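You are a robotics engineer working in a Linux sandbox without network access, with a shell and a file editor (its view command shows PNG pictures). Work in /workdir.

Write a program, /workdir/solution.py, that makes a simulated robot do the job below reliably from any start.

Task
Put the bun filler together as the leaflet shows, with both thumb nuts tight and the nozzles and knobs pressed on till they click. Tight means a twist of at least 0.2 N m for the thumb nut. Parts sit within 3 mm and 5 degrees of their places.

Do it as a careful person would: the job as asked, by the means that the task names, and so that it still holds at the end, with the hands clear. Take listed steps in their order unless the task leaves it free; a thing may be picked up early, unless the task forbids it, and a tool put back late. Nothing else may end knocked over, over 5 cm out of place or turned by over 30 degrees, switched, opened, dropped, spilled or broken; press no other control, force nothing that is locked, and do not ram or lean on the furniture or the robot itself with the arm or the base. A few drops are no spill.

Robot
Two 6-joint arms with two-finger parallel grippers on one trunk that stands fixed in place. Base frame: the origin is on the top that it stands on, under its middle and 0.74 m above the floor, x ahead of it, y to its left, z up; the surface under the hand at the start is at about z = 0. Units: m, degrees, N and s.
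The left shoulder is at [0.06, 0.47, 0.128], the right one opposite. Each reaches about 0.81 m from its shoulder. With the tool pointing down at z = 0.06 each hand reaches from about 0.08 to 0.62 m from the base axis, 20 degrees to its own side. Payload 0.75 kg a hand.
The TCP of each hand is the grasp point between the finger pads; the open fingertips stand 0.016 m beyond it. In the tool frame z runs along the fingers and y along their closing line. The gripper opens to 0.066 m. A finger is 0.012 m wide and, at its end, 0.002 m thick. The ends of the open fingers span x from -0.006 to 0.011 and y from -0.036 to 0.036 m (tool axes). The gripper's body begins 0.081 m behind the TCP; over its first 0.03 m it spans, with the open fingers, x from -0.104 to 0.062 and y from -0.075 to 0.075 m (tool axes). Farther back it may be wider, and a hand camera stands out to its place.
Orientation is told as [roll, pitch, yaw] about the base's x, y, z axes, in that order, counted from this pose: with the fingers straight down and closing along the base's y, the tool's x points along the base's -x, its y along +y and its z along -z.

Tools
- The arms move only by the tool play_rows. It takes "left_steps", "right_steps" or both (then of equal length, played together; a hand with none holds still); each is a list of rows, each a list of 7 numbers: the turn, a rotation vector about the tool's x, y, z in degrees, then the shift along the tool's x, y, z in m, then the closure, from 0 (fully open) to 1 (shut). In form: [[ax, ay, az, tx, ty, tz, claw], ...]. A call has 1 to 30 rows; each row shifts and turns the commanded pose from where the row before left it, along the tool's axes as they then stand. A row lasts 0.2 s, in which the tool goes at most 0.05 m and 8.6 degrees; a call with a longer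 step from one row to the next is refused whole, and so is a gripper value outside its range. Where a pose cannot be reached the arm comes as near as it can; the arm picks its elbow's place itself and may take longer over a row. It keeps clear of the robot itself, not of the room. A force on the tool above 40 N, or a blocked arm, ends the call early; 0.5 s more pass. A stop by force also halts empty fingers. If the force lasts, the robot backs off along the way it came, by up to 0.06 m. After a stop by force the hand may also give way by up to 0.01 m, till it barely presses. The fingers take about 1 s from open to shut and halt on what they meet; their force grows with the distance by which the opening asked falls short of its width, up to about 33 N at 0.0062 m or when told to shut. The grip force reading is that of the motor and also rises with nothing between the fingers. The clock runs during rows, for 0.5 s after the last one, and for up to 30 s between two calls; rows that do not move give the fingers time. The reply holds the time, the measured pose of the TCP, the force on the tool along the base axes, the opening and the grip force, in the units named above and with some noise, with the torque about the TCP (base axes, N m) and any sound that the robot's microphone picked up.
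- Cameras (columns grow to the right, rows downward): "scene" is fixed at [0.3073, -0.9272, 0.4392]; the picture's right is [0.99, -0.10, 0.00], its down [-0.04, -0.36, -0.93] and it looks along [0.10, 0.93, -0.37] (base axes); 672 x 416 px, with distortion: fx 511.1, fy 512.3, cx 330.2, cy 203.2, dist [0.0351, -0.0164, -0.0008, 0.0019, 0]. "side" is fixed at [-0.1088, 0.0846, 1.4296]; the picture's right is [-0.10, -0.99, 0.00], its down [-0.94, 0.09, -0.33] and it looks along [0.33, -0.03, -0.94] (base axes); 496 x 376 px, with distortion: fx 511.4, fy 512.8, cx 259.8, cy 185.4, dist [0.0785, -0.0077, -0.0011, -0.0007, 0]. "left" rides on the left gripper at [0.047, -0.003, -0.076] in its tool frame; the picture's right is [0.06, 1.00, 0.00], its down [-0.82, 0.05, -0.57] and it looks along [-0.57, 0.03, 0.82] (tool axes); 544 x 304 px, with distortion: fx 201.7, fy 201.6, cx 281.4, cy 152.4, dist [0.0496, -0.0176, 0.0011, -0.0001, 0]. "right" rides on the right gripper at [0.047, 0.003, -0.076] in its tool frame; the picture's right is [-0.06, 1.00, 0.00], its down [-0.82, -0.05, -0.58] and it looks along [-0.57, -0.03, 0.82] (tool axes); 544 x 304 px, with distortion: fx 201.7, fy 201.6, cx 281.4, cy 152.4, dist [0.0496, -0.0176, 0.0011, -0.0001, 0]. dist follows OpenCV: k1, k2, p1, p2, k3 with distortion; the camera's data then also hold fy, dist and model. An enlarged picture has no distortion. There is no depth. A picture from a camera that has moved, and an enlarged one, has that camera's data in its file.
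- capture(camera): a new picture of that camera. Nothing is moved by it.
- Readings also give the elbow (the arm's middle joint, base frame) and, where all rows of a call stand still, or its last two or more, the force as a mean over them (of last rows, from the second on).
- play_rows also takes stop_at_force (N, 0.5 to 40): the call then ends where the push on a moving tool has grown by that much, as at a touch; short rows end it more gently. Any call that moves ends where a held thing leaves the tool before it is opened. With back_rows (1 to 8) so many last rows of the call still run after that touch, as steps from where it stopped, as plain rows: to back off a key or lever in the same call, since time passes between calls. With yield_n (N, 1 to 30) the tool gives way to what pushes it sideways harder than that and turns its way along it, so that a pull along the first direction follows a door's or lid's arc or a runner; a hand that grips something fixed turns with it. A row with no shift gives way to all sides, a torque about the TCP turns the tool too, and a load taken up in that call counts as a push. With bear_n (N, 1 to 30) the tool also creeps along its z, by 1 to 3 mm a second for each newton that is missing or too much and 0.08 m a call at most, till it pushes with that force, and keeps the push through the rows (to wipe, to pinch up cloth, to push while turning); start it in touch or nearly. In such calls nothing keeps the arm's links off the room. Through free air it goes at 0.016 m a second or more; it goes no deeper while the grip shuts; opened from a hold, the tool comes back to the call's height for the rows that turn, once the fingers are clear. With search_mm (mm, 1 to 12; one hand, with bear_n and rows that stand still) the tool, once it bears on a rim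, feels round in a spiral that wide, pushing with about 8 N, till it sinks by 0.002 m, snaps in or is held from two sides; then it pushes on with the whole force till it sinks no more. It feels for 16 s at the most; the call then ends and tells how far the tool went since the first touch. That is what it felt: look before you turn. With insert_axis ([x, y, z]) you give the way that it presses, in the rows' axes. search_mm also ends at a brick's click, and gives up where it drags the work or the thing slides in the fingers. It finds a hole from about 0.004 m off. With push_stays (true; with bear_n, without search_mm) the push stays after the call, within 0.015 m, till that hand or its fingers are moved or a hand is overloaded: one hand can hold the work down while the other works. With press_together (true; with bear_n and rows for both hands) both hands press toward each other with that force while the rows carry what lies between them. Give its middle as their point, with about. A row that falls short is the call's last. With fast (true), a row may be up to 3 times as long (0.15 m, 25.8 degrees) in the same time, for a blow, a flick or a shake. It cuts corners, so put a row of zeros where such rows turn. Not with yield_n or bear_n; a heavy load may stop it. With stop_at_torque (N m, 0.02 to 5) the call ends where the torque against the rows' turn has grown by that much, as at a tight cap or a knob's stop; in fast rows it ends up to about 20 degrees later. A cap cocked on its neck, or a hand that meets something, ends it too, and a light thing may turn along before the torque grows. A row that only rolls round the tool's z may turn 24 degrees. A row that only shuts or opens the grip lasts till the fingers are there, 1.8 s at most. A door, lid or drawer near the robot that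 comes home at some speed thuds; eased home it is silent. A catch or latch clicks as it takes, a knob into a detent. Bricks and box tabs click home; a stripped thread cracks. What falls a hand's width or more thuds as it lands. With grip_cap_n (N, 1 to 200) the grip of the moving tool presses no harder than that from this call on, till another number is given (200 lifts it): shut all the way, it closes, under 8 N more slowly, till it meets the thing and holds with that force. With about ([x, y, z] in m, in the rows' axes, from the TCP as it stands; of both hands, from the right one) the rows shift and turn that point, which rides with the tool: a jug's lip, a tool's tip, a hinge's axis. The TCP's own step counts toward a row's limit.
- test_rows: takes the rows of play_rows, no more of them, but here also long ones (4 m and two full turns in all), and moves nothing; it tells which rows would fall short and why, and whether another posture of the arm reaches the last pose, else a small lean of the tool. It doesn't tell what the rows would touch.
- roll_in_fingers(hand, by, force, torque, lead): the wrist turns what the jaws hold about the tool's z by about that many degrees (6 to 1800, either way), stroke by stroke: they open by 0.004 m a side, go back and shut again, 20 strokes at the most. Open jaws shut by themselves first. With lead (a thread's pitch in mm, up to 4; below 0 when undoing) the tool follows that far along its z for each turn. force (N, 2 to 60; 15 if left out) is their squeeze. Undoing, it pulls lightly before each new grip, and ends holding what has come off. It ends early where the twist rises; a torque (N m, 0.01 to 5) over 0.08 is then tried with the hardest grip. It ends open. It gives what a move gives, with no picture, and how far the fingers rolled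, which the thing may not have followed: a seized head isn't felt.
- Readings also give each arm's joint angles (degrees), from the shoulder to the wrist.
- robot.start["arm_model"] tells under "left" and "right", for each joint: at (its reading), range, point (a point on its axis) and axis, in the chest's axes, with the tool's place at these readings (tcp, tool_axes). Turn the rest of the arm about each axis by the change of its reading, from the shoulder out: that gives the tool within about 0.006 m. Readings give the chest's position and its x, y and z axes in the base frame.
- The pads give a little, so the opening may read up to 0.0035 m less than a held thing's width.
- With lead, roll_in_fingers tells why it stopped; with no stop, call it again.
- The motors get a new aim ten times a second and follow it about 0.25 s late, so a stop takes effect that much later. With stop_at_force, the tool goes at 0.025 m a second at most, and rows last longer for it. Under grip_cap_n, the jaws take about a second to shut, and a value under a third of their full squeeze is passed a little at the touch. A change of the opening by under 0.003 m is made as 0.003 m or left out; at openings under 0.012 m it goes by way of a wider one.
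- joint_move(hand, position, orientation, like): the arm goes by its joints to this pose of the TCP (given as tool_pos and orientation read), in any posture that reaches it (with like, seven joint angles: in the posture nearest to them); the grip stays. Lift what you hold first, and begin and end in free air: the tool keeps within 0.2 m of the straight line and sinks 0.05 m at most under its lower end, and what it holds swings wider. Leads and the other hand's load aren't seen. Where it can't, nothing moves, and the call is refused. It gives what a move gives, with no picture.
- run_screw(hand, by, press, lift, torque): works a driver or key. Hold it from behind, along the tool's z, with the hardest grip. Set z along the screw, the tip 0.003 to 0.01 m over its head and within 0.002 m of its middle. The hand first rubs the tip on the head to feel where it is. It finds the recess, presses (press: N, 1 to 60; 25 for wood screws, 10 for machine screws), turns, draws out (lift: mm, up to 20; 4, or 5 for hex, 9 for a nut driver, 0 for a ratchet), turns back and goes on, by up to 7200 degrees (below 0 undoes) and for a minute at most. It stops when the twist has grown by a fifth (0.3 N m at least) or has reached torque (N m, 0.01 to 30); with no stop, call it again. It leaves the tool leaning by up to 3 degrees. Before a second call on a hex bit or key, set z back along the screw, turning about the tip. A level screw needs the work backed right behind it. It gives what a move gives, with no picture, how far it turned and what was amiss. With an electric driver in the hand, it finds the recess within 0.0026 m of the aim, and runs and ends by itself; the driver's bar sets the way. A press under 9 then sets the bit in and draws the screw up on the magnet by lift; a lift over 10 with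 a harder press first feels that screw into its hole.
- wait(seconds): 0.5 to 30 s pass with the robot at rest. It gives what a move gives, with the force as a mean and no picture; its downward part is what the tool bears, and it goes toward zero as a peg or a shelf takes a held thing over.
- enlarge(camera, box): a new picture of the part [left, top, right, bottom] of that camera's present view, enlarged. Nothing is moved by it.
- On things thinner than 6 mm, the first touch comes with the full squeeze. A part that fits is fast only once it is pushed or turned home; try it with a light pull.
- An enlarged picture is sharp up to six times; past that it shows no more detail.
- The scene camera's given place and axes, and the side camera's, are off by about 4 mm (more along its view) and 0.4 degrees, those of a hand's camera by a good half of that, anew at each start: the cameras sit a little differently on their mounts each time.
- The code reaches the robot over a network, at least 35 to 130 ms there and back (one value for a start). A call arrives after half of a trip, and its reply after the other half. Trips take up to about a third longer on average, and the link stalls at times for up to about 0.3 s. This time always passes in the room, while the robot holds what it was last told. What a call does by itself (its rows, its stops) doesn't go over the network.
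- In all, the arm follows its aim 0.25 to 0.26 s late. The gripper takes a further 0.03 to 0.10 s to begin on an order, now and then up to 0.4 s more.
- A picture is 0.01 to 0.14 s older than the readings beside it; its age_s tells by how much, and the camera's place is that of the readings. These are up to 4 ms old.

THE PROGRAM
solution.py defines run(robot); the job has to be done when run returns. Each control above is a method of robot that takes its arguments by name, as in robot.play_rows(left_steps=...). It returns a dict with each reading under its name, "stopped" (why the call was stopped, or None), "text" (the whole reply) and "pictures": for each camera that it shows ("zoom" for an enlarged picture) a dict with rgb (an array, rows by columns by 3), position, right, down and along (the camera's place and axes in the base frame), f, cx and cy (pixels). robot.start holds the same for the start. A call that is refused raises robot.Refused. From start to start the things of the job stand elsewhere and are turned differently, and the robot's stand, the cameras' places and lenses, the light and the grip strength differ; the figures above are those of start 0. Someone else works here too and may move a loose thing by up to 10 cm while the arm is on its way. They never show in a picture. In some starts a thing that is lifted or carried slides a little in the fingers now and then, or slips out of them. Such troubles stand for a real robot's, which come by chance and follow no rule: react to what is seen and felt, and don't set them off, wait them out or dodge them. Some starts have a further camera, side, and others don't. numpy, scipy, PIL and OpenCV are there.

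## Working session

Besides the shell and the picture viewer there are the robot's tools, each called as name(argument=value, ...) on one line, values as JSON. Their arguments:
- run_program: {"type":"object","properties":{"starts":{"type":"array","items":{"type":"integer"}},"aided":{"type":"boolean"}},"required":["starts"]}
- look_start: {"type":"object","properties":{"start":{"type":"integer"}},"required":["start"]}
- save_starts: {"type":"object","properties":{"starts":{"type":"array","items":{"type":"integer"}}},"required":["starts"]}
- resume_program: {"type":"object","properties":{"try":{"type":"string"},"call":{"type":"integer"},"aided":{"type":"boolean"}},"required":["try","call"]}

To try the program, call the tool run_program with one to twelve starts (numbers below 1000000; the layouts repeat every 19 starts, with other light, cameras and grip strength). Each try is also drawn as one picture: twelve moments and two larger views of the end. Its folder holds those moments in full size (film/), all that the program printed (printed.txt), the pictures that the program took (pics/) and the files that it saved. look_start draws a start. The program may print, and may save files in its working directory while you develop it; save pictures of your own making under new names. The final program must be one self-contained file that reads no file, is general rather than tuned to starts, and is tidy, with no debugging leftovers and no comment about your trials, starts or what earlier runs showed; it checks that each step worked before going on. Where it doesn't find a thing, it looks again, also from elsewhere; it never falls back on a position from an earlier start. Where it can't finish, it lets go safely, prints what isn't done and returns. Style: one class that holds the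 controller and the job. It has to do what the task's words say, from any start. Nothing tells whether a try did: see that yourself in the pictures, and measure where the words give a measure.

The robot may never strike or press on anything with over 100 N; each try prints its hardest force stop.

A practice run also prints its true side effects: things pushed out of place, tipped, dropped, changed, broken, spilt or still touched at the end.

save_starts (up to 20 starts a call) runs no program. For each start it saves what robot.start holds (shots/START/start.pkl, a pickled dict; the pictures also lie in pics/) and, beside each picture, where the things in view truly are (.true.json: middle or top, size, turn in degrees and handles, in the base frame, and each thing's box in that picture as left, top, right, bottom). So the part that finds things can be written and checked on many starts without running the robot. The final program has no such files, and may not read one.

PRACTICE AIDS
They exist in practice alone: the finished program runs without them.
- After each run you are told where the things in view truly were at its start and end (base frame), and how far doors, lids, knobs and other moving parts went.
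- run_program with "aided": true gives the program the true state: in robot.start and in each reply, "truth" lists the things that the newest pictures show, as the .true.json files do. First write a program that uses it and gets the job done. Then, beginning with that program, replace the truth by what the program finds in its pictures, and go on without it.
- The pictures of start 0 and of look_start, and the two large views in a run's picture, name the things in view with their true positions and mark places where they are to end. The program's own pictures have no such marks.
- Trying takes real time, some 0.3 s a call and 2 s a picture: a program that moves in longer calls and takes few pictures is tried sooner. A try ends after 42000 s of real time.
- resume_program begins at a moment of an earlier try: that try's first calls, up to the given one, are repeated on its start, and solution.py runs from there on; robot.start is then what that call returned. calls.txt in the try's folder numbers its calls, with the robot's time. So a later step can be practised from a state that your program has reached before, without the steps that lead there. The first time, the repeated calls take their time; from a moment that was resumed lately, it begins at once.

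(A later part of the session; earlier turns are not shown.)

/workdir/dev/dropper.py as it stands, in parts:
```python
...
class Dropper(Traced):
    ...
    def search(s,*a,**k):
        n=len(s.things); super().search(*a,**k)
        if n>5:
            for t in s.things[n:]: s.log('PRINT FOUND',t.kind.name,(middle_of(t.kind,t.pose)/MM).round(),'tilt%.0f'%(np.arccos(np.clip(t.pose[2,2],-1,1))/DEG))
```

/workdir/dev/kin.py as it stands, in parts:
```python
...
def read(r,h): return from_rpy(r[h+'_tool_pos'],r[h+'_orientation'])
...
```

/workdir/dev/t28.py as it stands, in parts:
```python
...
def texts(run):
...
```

run_program(starts=[571,574,577,580])

```text
start 571: the program ran to its end; ended at 1263 s after 652 calls; force stops 0; side effects: none; picture: runs/058_start571/film.png
truly, at the start (base frame, m): filler base middle [0.348, 0.02, 0.076], turned -90.0 degrees; inlet valve middle [0.078, 0.018, 0.011], turned 62.0 degrees; outlet valve middle [0.233, -0.157, 0.011], turned -95.0 degrees; pump barrel middle [0.468, 0.396, 0.035], turned -179.0 degrees; piston middle [0.447, -0.284, 0.044], turned -8.0 degrees; rod guide middle [0.098, -0.147, 0.008], turned -172.0 degrees; inlet valve middle [0.332, -0.217, 0.011], turned -8.0 degrees; outlet valve middle [0.459, -0.119, 0.011], turned 118.0 degrees; pump barrel middle [0.312, 0.318, 0.035], turned -24.0 degrees; piston middle [0.449, 0.033, 0.044], turned -173.0 degrees; rod guide middle [0.059, -0.079, 0.008], turned -20.0 degrees; clamp plate middle [0.211, 0.349, 0.005], turned 92.0 degrees; push bar middle [0.395, 0.283, 0.007], turned -76.0 degrees; hopper lid middle [0.589, 0.316, 0.018], turned -136.0 degrees; thumb nut middle [0.341, -0.307, 0.011], turned -43.0 degrees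; nozzle middle [0.164, -0.216, 0.018], turned 174.0 degrees
truly, at the end (base frame, m): filler base middle [0.348, 0.02, 0.076], turned -90.0 degrees; inlet valve middle [0.365, -0.013, 0.047], turned 109.0 degrees; outlet valve middle [0.233, -0.157, 0.011], turned -95.0 degrees; pump barrel middle [0.468, 0.396, 0.035], turned -179.0 degrees; piston middle [0.447, -0.284, 0.044], turned -8.0 degrees; rod guide middle [0.098, -0.147, 0.008], turned -172.0 degrees; inlet valve middle [0.205, -0.224, 0.009], turned 136.0 degrees; outlet valve middle [0.459, -0.119, 0.011], turned 118.0 degrees; pump barrel middle [0.312, 0.318, 0.035], turned -24.0 degrees; piston middle [0.449, 0.033, 0.044], turned -173.0 degrees; rod guide middle [0.059, -0.079, 0.008], turned -20.0 degrees; clamp plate middle [0.211, 0.349, 0.005], turned 92.0 degrees; push bar middle [0.395, 0.283, 0.007], turned -76.0 degrees; hopper lid middle [0.589, 0.316, 0.018], turned -136.0 degrees; thumb nut middle [0.341, -0.307, 0.011], turned -43.0 degrees; nozzle middle [0.164, -0.216, 0.018], turned -96.0 degrees
Setback: the inlet valve is not between the fingers
Setback: the inlet valve cannot be reached where it was seen
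Setback: the inlet valve cannot be reached where it was seen
Setback: the inlet valve cannot be reached where it was seen
Setback: the inlet valve cannot be reached where it was seen
Setback: no inlet valve is to be seen
Setback: the inlet valve cannot be reached where it was seen
Setback: the inlet valve cannot be reached where it was seen
Setback: the inlet valve cannot be reached where it was seen
Setback: no inlet valve is to be seen
Setback: the inlet valve cannot be reached where it was seen
Setback: no inlet valve is to be seen
Setback: no inlet valve is to be seen
Setback: the inlet valve cannot be reached where it was seen
Setback: the inlet valve cannot be reached where it was seen
FAILED 1

start 574: the program ran to its end; ended at 646 s after 412 calls; force stops 0; side effects: none; picture: runs/058_start574/film.png
truly, at the start (base frame, m): filler base middle [0.398, 0.17, 0.076], turned -90.0 degrees; inlet valve middle [0.138, 0.036, 0.011], turned -80.0 degrees; outlet valve middle [0.252, -0.135, 0.011], turned -113.0 degrees; pump barrel middle [0.27, 0.474, 0.035], turned 40.0 degrees; piston middle [0.472, -0.088, 0.044], turned 6.0 degrees; rod guide middle [0.54, -0.238, 0.008], turned -56.0 degrees; inlet valve middle [0.339, -0.119, 0.011], turned -47.0 degrees; outlet valve middle [0.429, -0.118, 0.011], turned 177.0 degrees; pump barrel middle [0.288, 0.351, 0.035], turned 100.0 degrees; piston middle [0.261, 0.12, 0.044], turned 55.0 degrees; rod guide middle [0.268, 0.235, 0.008], turned -153.0 degrees; clamp plate middle [0.135, 0.221, 0.005], turned 50.0 degrees; push bar middle [0.503, 0.449, 0.007], turned 110.0 degrees; hopper lid middle [0.636, 0.505, 0.018], turned -36.0 degrees; thumb nut middle [0.344, -0.21, 0.011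], turned -94.0 degrees; nozzle middle [0.19, -0.045, 0.018], turned 134.0 degrees
truly, at the end (base frame, m): filler base middle [0.397, 0.17, 0.076], turned -90.0 degrees; inlet valve middle [0.415, 0.137, 0.047], turned -168.0 degrees; outlet valve middle [0.248, -0.196, 0.009], turned 112.0 degrees; pump barrel middle [0.27, 0.474, 0.035], turned 40.0 degrees; piston middle [0.472, -0.088, 0.044], turned 6.0 degrees; rod guide middle [0.54, -0.238, 0.008], turned -56.0 degrees; inlet valve middle [0.415, 0.083, 0.047], turned -110.0 degrees; outlet valve middle [0.359, 0.137, 0.047], turned -124.0 degrees; pump barrel middle [0.288, 0.351, 0.035], turned 100.0 degrees; piston middle [0.261, 0.12, 0.044], turned 55.0 degrees; rod guide middle [0.268, 0.235, 0.008], turned -153.0 degrees; clamp plate middle [0.135, 0.221, 0.005], turned 50.0 degrees; push bar middle [0.503, 0.449, 0.007], turned 110.0 degrees; hopper lid middle [0.636, 0.505, 0.018], turned -36.0 degrees; thumb nut middle [0.344, -0.21, 0.011], turned -94.0 degrees; nozzle middle [0.19, -0.045, 0.018], turned 134.0 degrees
Setback: the inlet valve is not between the fingers
Setback: the inlet valve is not between the fingers
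Setback: the outlet valve is not between the fingers
Setback: the outlet valve cannot be reached where it was seen
Setback: the outlet valve cannot be reached where it was seen
Setback: the outlet valve cannot be reached where it was seen
Setback: the outlet valve cannot be reached where it was seen
Setback: the outlet valve cannot be reached where it was seen
Setback: the outlet valve cannot be reached where it was seen
Setback: the outlet valve cannot be reached where it was seen
Setback: the outlet valve cannot be reached where it was seen
Setback: the outlet valve cannot be reached where it was seen
Setback: the outlet valve cannot be reached where it was seen
Setback: the outlet valve cannot be reached where it was seen
Setback: the outlet valve cannot be reached where it was seen
Setback: the outlet valve cannot be reached where it was seen
Setback: the outlet valve cannot be reached where it was seen
FAILED 3

start 577: the program ran to its end; ended at 549 s after 359 calls; force stops 0; side effects: none; picture: runs/058_start577/film.png
truly, at the start (base frame, m): filler base middle [0.366, -0.009, 0.076], turned -87.0 degrees; inlet valve middle [0.485, 0.109, 0.011], turned 51.0 degrees; outlet valve middle [0.494, 0.154, 0.011], turned 61.0 degrees; pump barrel middle [0.164, 0.005, 0.035], turned -72.0 degrees; piston middle [0.256, -0.175, 0.044], turned -114.0 degrees; rod guide middle [0.477, -0.404, 0.008], turned -159.0 degrees; inlet valve middle [0.327, -0.221, 0.011], turned 8.0 degrees; outlet valve middle [0.155, 0.123, 0.011], turned 133.0 degrees; pump barrel middle [0.452, 0.427, 0.035], turned 97.0 degrees; piston middle [0.211, -0.233, 0.044], turned -167.0 degrees; rod guide middle [0.304, -0.363, 0.008], turned -134.0 degrees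; clamp plate middle [0.217, 0.28, 0.005], turned 22.0 degrees; push bar middle [0.39, 0.257, 0.007], turned 146.0 degrees; hopper lid middle [0.548, 0.313, 0.018], turned -38.0 degrees; thumb nut middle [0.124, -0.258, 0.011], turned -112.0 degrees; nozzle middle [0.138, -0.161, 0.018], turned 142.0 degrees
truly, at the end (base frame, m): filler base middle [0.366, -0.009, 0.076], turned -87.0 degrees; inlet valve middle [0.388, -0.095, 0.047], turned -175.0 degrees; outlet valve middle [0.33, -0.045, 0.047], turned 19.0 degrees; pump barrel middle [0.164, 0.005, 0.035], turned -72.0 degrees; piston middle [0.256, -0.175, 0.044], turned -114.0 degrees; rod guide middle [0.477, -0.404, 0.008], turned -159.0 degrees; inlet valve middle [0.385, -0.041, 0.047], turned 9.0 degrees; outlet valve middle [0.161, 0.134, 0.009], turned -159.0 degrees; pump barrel middle [0.452, 0.427, 0.035], turned 97.0 degrees; piston middle [0.211, -0.233, 0.044], turned -167.0 degrees; rod guide middle [0.304, -0.365, 0.008], turned -133.0 degrees; clamp plate middle [0.217, 0.28, 0.005], turned 22.0 degrees; push bar middle [0.39, 0.257, 0.007], turned 146.0 degrees; hopper lid middle [0.548, 0.313, 0.018], turned -38.0 degrees; thumb nut middle [0.124, -0.258, 0.011], turned -112.0 degrees; nozzle middle [0.138, -0.161, 0.018], turned 142.0 degrees
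Setback: the inlet valve is not between the fingers
Setback: the inlet valve is not between the fingers
Setback: the outlet valve is not between the fingers
Setback: the outlet valve cannot be reached where it was seen
Setback: the outlet valve cannot be reached where it was seen
Setback: the outlet valve cannot be reached where it was seen
Setback: the outlet valve cannot be reached where it was seen
Setback: the outlet valve cannot be reached where it was seen
Setback: the outlet valve cannot be reached where it was seen
Setback: the outlet valve cannot be reached where it was seen
Setback: the outlet valve cannot be reached where it was seen
Setback: the outlet valve cannot be reached where it was seen
Setback: the outlet valve cannot be reached where it was seen
Setback: the outlet valve cannot be reached where it was seen
Setback: the outlet valve cannot be reached where it was seen
Setback: the outlet valve cannot be reached where it was seen
Setback: the outlet valve cannot be reached where it was seen
FAILED 3

start 580: the program ran to its end; ended at 3226 s after 1754 calls; force stops 0; side effects: fl barrel0 on the floor; picture: runs/058_start580/film.png
truly, at the start (base frame, m): filler base middle [0.411, 0.035, 0.076], turned -91.0 degrees; inlet valve middle [0.398, 0.427, 0.011], turned -73.0 degrees; outlet valve middle [0.241, -0.051, 0.011], turned -150.0 degrees; pump barrel middle [0.354, 0.274, 0.035], turned -34.0 degrees; piston middle [0.254, -0.163, 0.044], turned -89.0 degrees; rod guide middle [0.364, -0.236, 0.008], turned -61.0 degrees; inlet valve middle [0.276, -0.219, 0.011], turned 147.0 degrees; outlet valve middle [0.221, 0.214, 0.011], turned 153.0 degrees; pump barrel middle [0.501, 0.299, 0.035], turned -175.0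 degrees; piston middle [0.207, -0.242, 0.044], turned 44.0 degrees; rod guide middle [0.29, 0.043, 0.008], turned -83.0 degrees; clamp plate middle [0.245, 0.368, 0.005], turned 71.0 degrees; push bar middle [0.442, 0.318, 0.007], turned -91.0 degrees; hopper lid middle [0.633, 0.384, 0.018], turned 144.0 degrees; thumb nut middle [0.282, 0.188, 0.011], turned 45.0 degrees; nozzle middle [0.591, -0.212, 0.018], turned 21.0 degrees
truly, at the end (base frame, m): filler base middle [0.411, 0.035, 0.076], turned -91.0 degrees; inlet valve middle [0.427, 0.002, 0.047], turned -49.0 degrees; outlet valve middle [0.371, 0.004, 0.047], turned -136.0 degrees; pump barrel middle [0.348, -0.372, -0.719], turned 65.0 degrees; piston middle [0.254, -0.163, 0.044], turned -89.0 degrees; rod guide middle [0.364, -0.236, 0.008], turned -61.0 degrees; inlet valve middle [0.426, -0.052, 0.047], turned 70.0 degrees; outlet valve middle [0.371, -0.05, 0.047], turned 95.0 degrees; pump barrel middle [0.428, 0.002, 0.071], turned 149.0 degrees; piston middle [0.207, -0.242, 0.044], turned 44.0 degrees; rod guide middle [0.29, 0.043, 0.008], turned -83.0 degrees; clamp plate middle [0.242, 0.368, 0.005], turned 70.0 degrees; push bar middle [0.442, 0.318, 0.007], turned -91.0 degrees; hopper lid middle [0.633, 0.384, 0.018], turned 144.0 degrees; thumb nut middle [0.282, 0.188, 0.011], turned 45.0 degrees; nozzle middle [0.591, -0.212, 0.018], turned 21.0 degrees
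Setback: the inlet valve is not between the fingers
Setback: the inlet valve is not between the fingers
Setback: the outlet valve is not between the fingers
Setback: the outlet valve is not between the fingers
Setback: the barrel is not between the fingers
Setback: the barrel is not between the fingers
Setback: no barrel is to be seen
Setback: no barrel is to be seen
Setback: no barrel is to be seen
Setback: no barrel is to be seen
Setback: no barrel is to be seen
Setback: no barrel is to be seen
Setback: no barrel is to be seen
Setback: no barrel is to be seen
Setback: no barrel is to be seen
Setback: no barrel is to be seen
Setback: no barrel is to be seen
Setback: no barrel is to be seen
Setback: no barrel is to be seen
FAILED 5
```

```bash
cd /workdir; for s in 571 574 577 580; do echo == $s; ./lg 058 $s | grep "PRINT\|PLAN\|PLACED" | cut -c1-130 | head -40; done
```

```text
== 571
[115 219s] PLAN inlet valve [335. -216. -0.] right 5/5 cost 4.1 to seat 0s
[115 219s] PLAN inlet valve [82. 20. -1.] left 45/45 cost 14.6 to [180. -150. 0.] 11s
[127 269s] PRINT DROPPED inlet valve [360. -156. 150.]
[128 271s] PRINT Setback: the inlet valve is not between the fingers
[139 286s] PRINT FOUND inlet valve [210. -222. 8.] tilt107
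[139 286s] PLAN inlet valve [82. 20. -1.] left 45/45 cost 14.6 to [180. -150. 0.] 9s
[139 286s] PLAN inlet valve [214. -232. 11.] None 0s
[154 325s] PLAN inlet valve [180. -152. 1.] right 5/5 cost 4.1 to seat 0s
[154 325s] PLAN inlet valve [214. -232. 11.] None 0s
[184 367s] PLACED inlet valve [-0.2 -0. 0.6 0.5 0.8 -0.] clicked False 
[184 367s] PLAN inlet valve [214. -232. 11.] None 0s
[184 367s] PRINT Setback: the inlet valve cannot be reached where it was seen
[191 376s] PRINT FOUND inlet valve [211. -223. 8.] tilt107
[191 376s] PLAN inlet valve [214. -233. 11.] None 0s
[191 376s] PRINT Setback: the inlet valve cannot be reached where it was seen
[205 400s] PRINT FOUND inlet valve [210. -225. 8.] tilt107
[205 400s] PLAN inlet valve [213. -235. 11.] None 0s
[205 400s] PRINT Setback: the inlet valve cannot be reached where it was seen
[220 427s] PRINT FOUND inlet valve [210. -223. 8.] tilt107
[220 427s] PLAN inlet valve [213. -233. 11.] None 0s
[220 427s] PRINT Setback: the inlet valve cannot be reached where it was seen
[300 596s] PRINT Setback: no inlet valve is to be seen
[316 624s] PRINT FOUND inlet valve [210. -223. 8.] tilt107
[316 624s] PLAN inlet valve [213. -233. 12.] None 0s
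[316 624s] PRINT Setback: the inlet valve cannot be reached where it was seen
[375 742s] PRINT FOUND inlet valve [209. -227. 9.] tilt107
[375 742s] PLAN inlet valve [212. -237. 12.] None 1s
[375 742s] PRINT Setback: the inlet valve cannot be reached where it was seen
[392 790s] PRINT FOUND inlet valve [209. -223. 8.] tilt107
[392 790s] PLAN inlet valve [213. -232. 11.] None 0s
[392 790s] PRINT Setback: the inlet valve cannot be reached where it was seen
[474 950s] PRINT Setback: no inlet valve is to be seen
[480 956s] PRINT FOUND inlet valve [209. -225. 8.] tilt107
[480 956s] PLAN inlet valve [213. -235. 11.] None 0s
[480 956s] PRINT Setback: the inlet valve cannot be reached where it was seen
[558 1097s] PRINT Setback: no inlet valve is to be seen
[627 1218s] PRINT Setback: no inlet valve is to be seen
[642 1243s] PRINT FOUND inlet valve [210. -226. 8.] tilt107
[642 1243s] PLAN inlet valve [213. -236. 11.] None 0s
[642 1243s] PRINT Setback: the inlet valve cannot be reached where it was seen
== 574
[152 251s] PLAN inlet valve [339. -119. -1.] right 5/5 cost 5.8 to [205. 50. 0.] 1s
[152 251s] PLAN inlet valve [137. 36. 0.] left 0/0 cost 3.9 to seat 1s
[162 271s] PRINT DROPPED inlet valve [141. 36. 53.]
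[163 272s] PRINT Setback: the inlet valve is not between the fingers
[171 285s] PRINT FOUND inlet valve [140. 29. 10.] tilt0
[171 285s] PLAN inlet valve [339. -119. -1.] right 5/5 cost 5.8 to [205. 50. 0.] 1s
[171 285s] PLAN inlet valve [140. 29. -1.] left 0/0 cost 5.0 to seat 1s
[201 333s] PLACED inlet valve [0.3 0. 0.8 0.8 0.5 -0.] clicked False 
[201 333s] PLAN inlet valve [339. -119. -1.] right 5/5 cost 5.8 to [205. 50. 0.] 1s
[211 348s] PRINT DROPPED inlet valve [339. -119. 52.]
[212 349s] PRINT Setback: the inlet valve is not between the fingers
[219 357s] PRINT FOUND inlet valve [330. -110. 10.] tilt0
[219 357s] PLAN inlet valve [330. -110. -1.] right 5/5 cost 6.0 to [205. 50. 0.] 1s
[233 384s] PLAN inlet valve [205. 49. -0.] left 0/0 cost 3.8 to seat 0s
[261 422s] PLACED inlet valve [-0.2 0.2 0.2 0.7 0.9 0.] clicked False 
[261 422s] PLAN outlet valve [429. -118. -1.] right 5/5 cost 5.8 to [205. 50. 0.] 1s
[261 422s] PLAN outlet valve [252. -134. -0.] right 5/5 cost 5.8 to [205. 50. 0.] 1s
[273 439s] PRINT DROPPED outlet valve [253. -113. 143.]
[274 440s] PRINT Setback: the outlet valve is not between the fingers
[286 454s] PRINT FOUND outlet valve [249. -196. 7.] tilt107
[286 454s] PLAN outlet valve [429. -118. -1.] right 5/5 cost 5.8 to [205. 50. 0.] 1s
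[286 454s] PLAN outlet valve [249. -207. 10.] None 0s
[300 477s] PLAN outlet valve [204. 49. -1.] left 0/0 cost 3.7 to seat 0s
[300 477s] PLAN outlet valve [249. -207. 10.] None 0s
[328 514s] PLACED outlet valve [-0.4 0.2 0.4 -0.1 0.5 0.] clicked False 
[328 514s] PLAN outlet valve [249. -207. 10.] None 0s
[328 514s] PRINT Setback: the outlet valve cannot be reached where it was seen
[336 525s] PRINT FOUND outlet valve [250. -195. 7.] tilt107
[336 525s] PLAN outlet valve [250. -206. 10.] None 0s
[336 525s] PRINT Setback: the outlet valve cannot be reached where it was seen
[342 533s] PRINT FOUND outlet valve [249. -197. 7.] tilt107
[342 533s] PLAN outlet valve [249. -207. 10.] None 0s
[342 533s] PRINT Setback: the outlet valve cannot be reached where it was seen
[348 543s] PRINT FOUND outlet valve [248. -197. 7.] tilt107
[348 543s] PLAN outlet valve [247. -207. 11.] None 0s
[348 543s] PRINT Setback: the outlet valve cannot be reached where it was seen
[354 552s] PRINT FOUND outlet valve [249. -197. 7.] tilt107
[354 552s] PLAN outlet valve [248. -207. 11.] None 0s
[354 552s] PRINT Setback: the outlet valve cannot be reached where it was seen
[360 561s] PRINT FOUND outlet valve [249. -197. 8.] tilt107
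== 577
[110 191s] PLAN inlet valve [323. -221. -0.] right 5/5 cost 3.9 to seat 0s
[110 191s] PLAN inlet valve [482. 111. -1.] left 15/15 cost 6.1 to seat 0s
[122 220s] PRINT DROPPED inlet valve [363. -129. 153.]
[123 222s] PRINT Setback: the inlet valve is not between the fingers
[133 234s] PRINT FOUND inlet valve [269. -327. 11.] tilt0
[133 234s] PLAN inlet valve [482. 111. -1.] left 15/15 cost 6.1 to seat 0s
[133 234s] PLAN inlet valve [269. -327. -0.] right 5/5 cost 3.9 to seat 0s
[162 277s] PLACED inlet valve [-0.3 -0.1 1.2 0.3 0. -0.] clicked False 
[162 277s] PLAN inlet valve [482. 111. -1.] left 5/5 cost 5.9 to [230. -50. 0.] 1s
[174 295s] PRINT DROPPED inlet valve [443. 141. 243.]
[175 297s] PRINT Setback: the inlet valve is not between the fingers
[181 303s] PRINT FOUND inlet valve [452. 157. 10.] tilt0
[181 303s] PLAN inlet valve [452. 157. -1.] left -5/-5 cost 7.1 to [230. 50. 0.] 1s
[196 335s] PLAN inlet valve [230. 50. 2.] right 5/5 cost 3.9 to seat 0s
[227 375s] PLACED inlet valve [-0.2 -0.1 0.7 0. 0.6 0.] clicked False 
[227 375s] PLAN outlet valve [150. 124. -1.] left 10/10 cost 4.7 to seat 0s
[227 375s] PLAN outlet valve [490. 157. -1.] left 10/10 cost 4.7 to seat 0s
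[239 391s] PRINT DROPPED outlet valve [159. 107. 145.]
[240 393s] PRINT Setback: the outlet valve is not between the fingers
[247 400s] PRINT FOUND outlet valve [157. 134. 7.] tilt107
[247 400s] PLAN outlet valve [490. 157. -1.] left 10/10 cost 4.7 to seat 0s
[247 400s] PLAN outlet valve [158. 124. 11.] None 0s
[276 440s] PLACED outlet valve [-0.1 -0.2 1.4 -0.3 1.1 -0.] clicked False 
[276 440s] PLAN outlet valve [158. 124. 11.] None 0s
[276 440s] PRINT Setback: the outlet valve cannot be reached where it was seen
[283 448s] PRINT FOUND outlet valve [157. 133. 7.] tilt107
[283 448s] PLAN outlet valve [158. 123. 10.] None 0s
[283 448s] PRINT Setback: the outlet valve cannot be reached where it was seen
[289 456s] PRINT FOUND outlet valve [157. 134. 8.] tilt107
[289 456s] PLAN outlet valve [158. 124. 11.] None 0s
[289 456s] PRINT Setback: the outlet valve cannot be reached where it was seen
[295 462s] PRINT FOUND outlet valve [156. 135. 8.] tilt107
[295 462s] PLAN outlet valve [158. 124. 11.] None 0s
[295 462s] PRINT Setback: the outlet valve cannot be reached where it was seen
[301 470s] PRINT FOUND outlet valve [156. 134. 7.] tilt107
[301 470s] PLAN outlet valve [157. 124. 10.] None 0s
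[301 470s] PRINT Setback: the outlet valve cannot be reached where it was seen
[307 478s] PRINT FOUND outlet valve [156. 134. 8.] tilt107
[307 478s] PLAN outlet valve [158. 123. 11.] None 0s
[307 478s] PRINT Setback: the outlet valve cannot be reached where it was seen
== 580
[100 158s] PLAN inlet valve [285. -217. -0.] right 15/15 cost 5.8 to seat 0s
[100 158s] PLAN inlet valve [409. 427. 1.] left 15/15 cost 5.6 to seat 0s
[109 178s] PRINT DROPPED inlet valve [402. 427. 52.]
[110 180s] PRINT Setback: the inlet valve is not between the fingers
[117 188s] PRINT FOUND inlet valve [406. 433. 10.] tilt0
[117 188s] PLAN inlet valve [285. -217. -0.] right 15/15 cost 5.8 to seat 0s
[117 188s] PLAN inlet valve [406. 433. -1.] left 15/15 cost 5.8 to seat 0s
[147 231s] PLACED inlet valve [0. 0.1 0. 0.6 -0.2 0.] clicked False 
[147 231s] PLAN inlet valve [285. -217. -0.] right 10/10 cost 4.3 to seat 0s
[158 247s] PRINT DROPPED inlet valve [284. -221. 54.]
[159 248s] PRINT Setback: the inlet valve is not between the fingers
[166 258s] PRINT FOUND inlet valve [283. -220. 10.] tilt0
[166 258s] PLAN inlet valve [283. -220. -1.] right 10/10 cost 4.5 to seat 1s
[193 298s] PLACED inlet valve [-0.2 0. -0.3 0.2 0.8 0.] clicked False 
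[193 298s] PLAN outlet valve [249. -49. -1.] left 10/10 cost 4.3 to seat 0s
[193 298s] PLAN outlet valve [228. 216. -1.] left 10/10 cost 4.3 to seat 0s
[203 314s] PRINT DROPPED outlet valve [227. 214. 53.]
[204 315s] PRINT Setback: the outlet valve is not between the fingers
[211 323s] PRINT FOUND outlet valve [233. 215. 10.] tilt0
[211 323s] PLAN outlet valve [249. -49. -1.] left 10/10 cost 4.3 to seat 0s
[211 323s] PLAN outlet valve [233. 215. -1.] left 10/10 cost 4.6 to seat 0s
[241 363s] PLACED outlet valve [-0.3 0.4 -0.3 -0.1 -0.5 -0.] clicked False 
[241 363s] PLAN outlet valve [233. 215. -1.] left 20/20 cost 6.3 to seat 0s
[250 374s] PRINT DROPPED outlet valve [233. 217. 52.]
[251 376s] PRINT Setback: the outlet valve is not between the fingers
[258 384s] PRINT FOUND outlet valve [235. 213. 10.] tilt0
[258 384s] PLAN outlet valve [235. 213. -1.] left 5/5 cost 6.0 to [255. -25. 0.] 1s
[272 408s] PLAN outlet valve [255. -26. 1.] right 0/0 cost 3.8 to seat 0s
[302 451s] PLACED outlet valve [0. 0.5 0.7 -0.1 -0.3 0.] clicked False 
[302 451s] PLAN barrel [365. 272. 1.] left 20/20 cost 4.0 to seat 0s
[302 451s] PLAN barrel [514. 298. 3.] left 20/20 cost 4.0 to seat 0s
[312 465s] PRINT DROPPED barrel [359. 275. 87.]
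[313 467s] PRINT Setback: the barrel is not between the fingers
[320 476s] PRINT FOUND barrel [344. 283. 34.] tilt0
[320 476s] PLAN barrel [514. 298. 3.] left 20/20 cost 4.0 to seat 0s
[320 476s] PLAN barrel [344. 283. -1.] left 20/20 cost 4.2 to seat 0s
[344 510s] PLACED barrel [0.4 0.3 -0.4 0.7 0.1 -0.] clicked False 
[344 510s] PLAN barrel [344. 283. -1.] left 5/5 cost 4.8 to [230. -25. 0.] 0s
[355 524s] PRINT DROPPED barrel [341. 284. 252.]
[356 526s] PRINT Setback: the barrel is not between the fingers
```

```bash
cd /workdir; python - <<'E'
import glob,re
for f in sorted(glob.glob('runs/0[345]*/texts.txt')):
    t=open(f).read().split('--- ')
    for i,c in enumerate(t):
        if 'left the tool' in c:
            h='left' if '(left hand): the held' in c else 'right'
            pos=lambda c:re.search(h+r'_tool_pos: (\[.*?\])',c).group(1)
            j=i-1
            while h+'_tool_pos' not in t[j]: j-=1
            k=j-1
            while h+'_tool_pos' not in t[k]: k-=1
            print(f[5:18],c.split('\n')[0][:50],re.search(r'row \d+',c).group(0),pos(t[k]),pos(t[j]),'->',pos(c),re.search(h+r'_gripper_width: (.*)',t[j]).group(1),re.search(h+r'_gripper_width: (.*)',c).group(1),re.findall('heard.*',c))
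E
```

```text
041_start16/t 924 play_rows {'right_steps': 26} row 5 [0.5072, -0.4417, 0.0291] [0.5065, -0.4417, 0.0527] -> [0.5009, -0.4184, 0.1418] 0.0073 0.0 []
042_start32/t 351 play_rows {'right_steps': 21} row 9 [0.2745, 0.1595, 0.0646] [0.2746, 0.1558, 0.0775] -> [0.2995, 0.0593, 0.2692] 0.0356 0.0 ['heard: thud']
042_start32/t 431 play_rows {'left_steps': 23} row 5 [0.1977, 0.2648, 0.018] [0.1964, 0.2673, 0.0415] -> [0.2037, 0.2303, 0.0466] 0.0553 0.0 []
042_start40/t 350 play_rows {'right_steps': 4} row 4 [0.2876, -0.3964, 0.0281] [0.2875, -0.3964, 0.0278] -> [0.2853, -0.3975, 0.0521] 0.0262 0.0 []
045_start29/t 923 play_rows {'right_steps': 6} row 6 [0.4384, -0.1165, 0.0797] [0.4373, -0.1148, 0.0797] -> [0.4309, -0.1007, 0.085] 0.0274 0.0 []
051_start26/t 374 play_rows {'right_steps': 4} row 4 [0.2084, 0.001, 0.0212] [0.2088, 0.0007, 0.0211] -> [0.2087, 0.0003, 0.0458] 0.0551 0.0 []
051_start30/t 240 play_rows {'left_steps': 25} row 6 [0.4008, 0.3845, 0.0611] [0.3987, 0.3843, 0.0824] -> [0.3949, 0.3858, 0.2196] 0.036 0.0 []
051_start46/t 327 play_rows {'left_steps': 30} row 6 [0.5138, 0.3644, 0.0621] [0.5129, 0.3659, 0.0806] -> [0.5095, 0.3682, 0.2152] 0.0365 0.0 []
052_start192/ 1263 play_rows {'right_steps': 4} row 4 [0.1216, -0.3254, 0.0269] [0.1216, -0.3254, 0.0268] -> [0.1227, -0.3265, 0.0511] 0.007 0.0 []
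052_start195/ 368 play_rows {'right_steps': 4} row 4 [0.1069, -0.2233, 0.0265] [0.1069, -0.2235, 0.0264] -> [0.1058, -0.2236, 0.0512] 0.0266 0.0 []
052_start203/ 279 play_rows {'left_steps': 4} row 4 [0.341, 0.4056, 0.062] [0.3409, 0.4056, 0.0617] -> [0.3397, 0.4052, 0.0872] 0.0363 0.0 []
052_start206/ 351 play_rows {'left_steps': 4} row 4 [0.3011, 0.3496, 0.0227] [0.301, 0.3497, 0.0223] -> [0.2997, 0.3483, 0.0467] 0.0555 0.0 []
052_start206/ 385 play_rows {'right_steps': 20} row 5 [0.1326, -0.106, 0.0194] [0.1314, -0.1073, 0.043] -> [0.1315, -0.1148, 0.1445] 0.0555 0.0 []
052_start206/ 402 play_rows {'right_steps': 16} row 4 [0.1255, -0.1116, 0.0184] [0.1254, -0.1126, 0.0425] -> [0.1289, -0.1099, 0.1289] 0.0552 0.0 []
054_start382/ 347 play_rows {'right_steps': 27} row 6 [0.2871, -0.3966, 0.0264] [0.2859, -0.397, 0.0501] -> [0.2852, -0.3983, 0.1877] 0.0261 0.0 []
054_start398/ 345 play_rows {'right_steps': 4} row 4 [0.1506, 0.0111, 0.0175] [0.1506, 0.0114, 0.0174] -> [0.1524, 0.0116, 0.0437] 0.0551 0.0 []
054_start398/ 1019 play_rows {'right_steps': 4} row 4 [0.2873, -0.3298, 0.0189] [0.2872, -0.3298, 0.0187] -> [0.2882, -0.33, 0.044] 0.007 0.0 []
```

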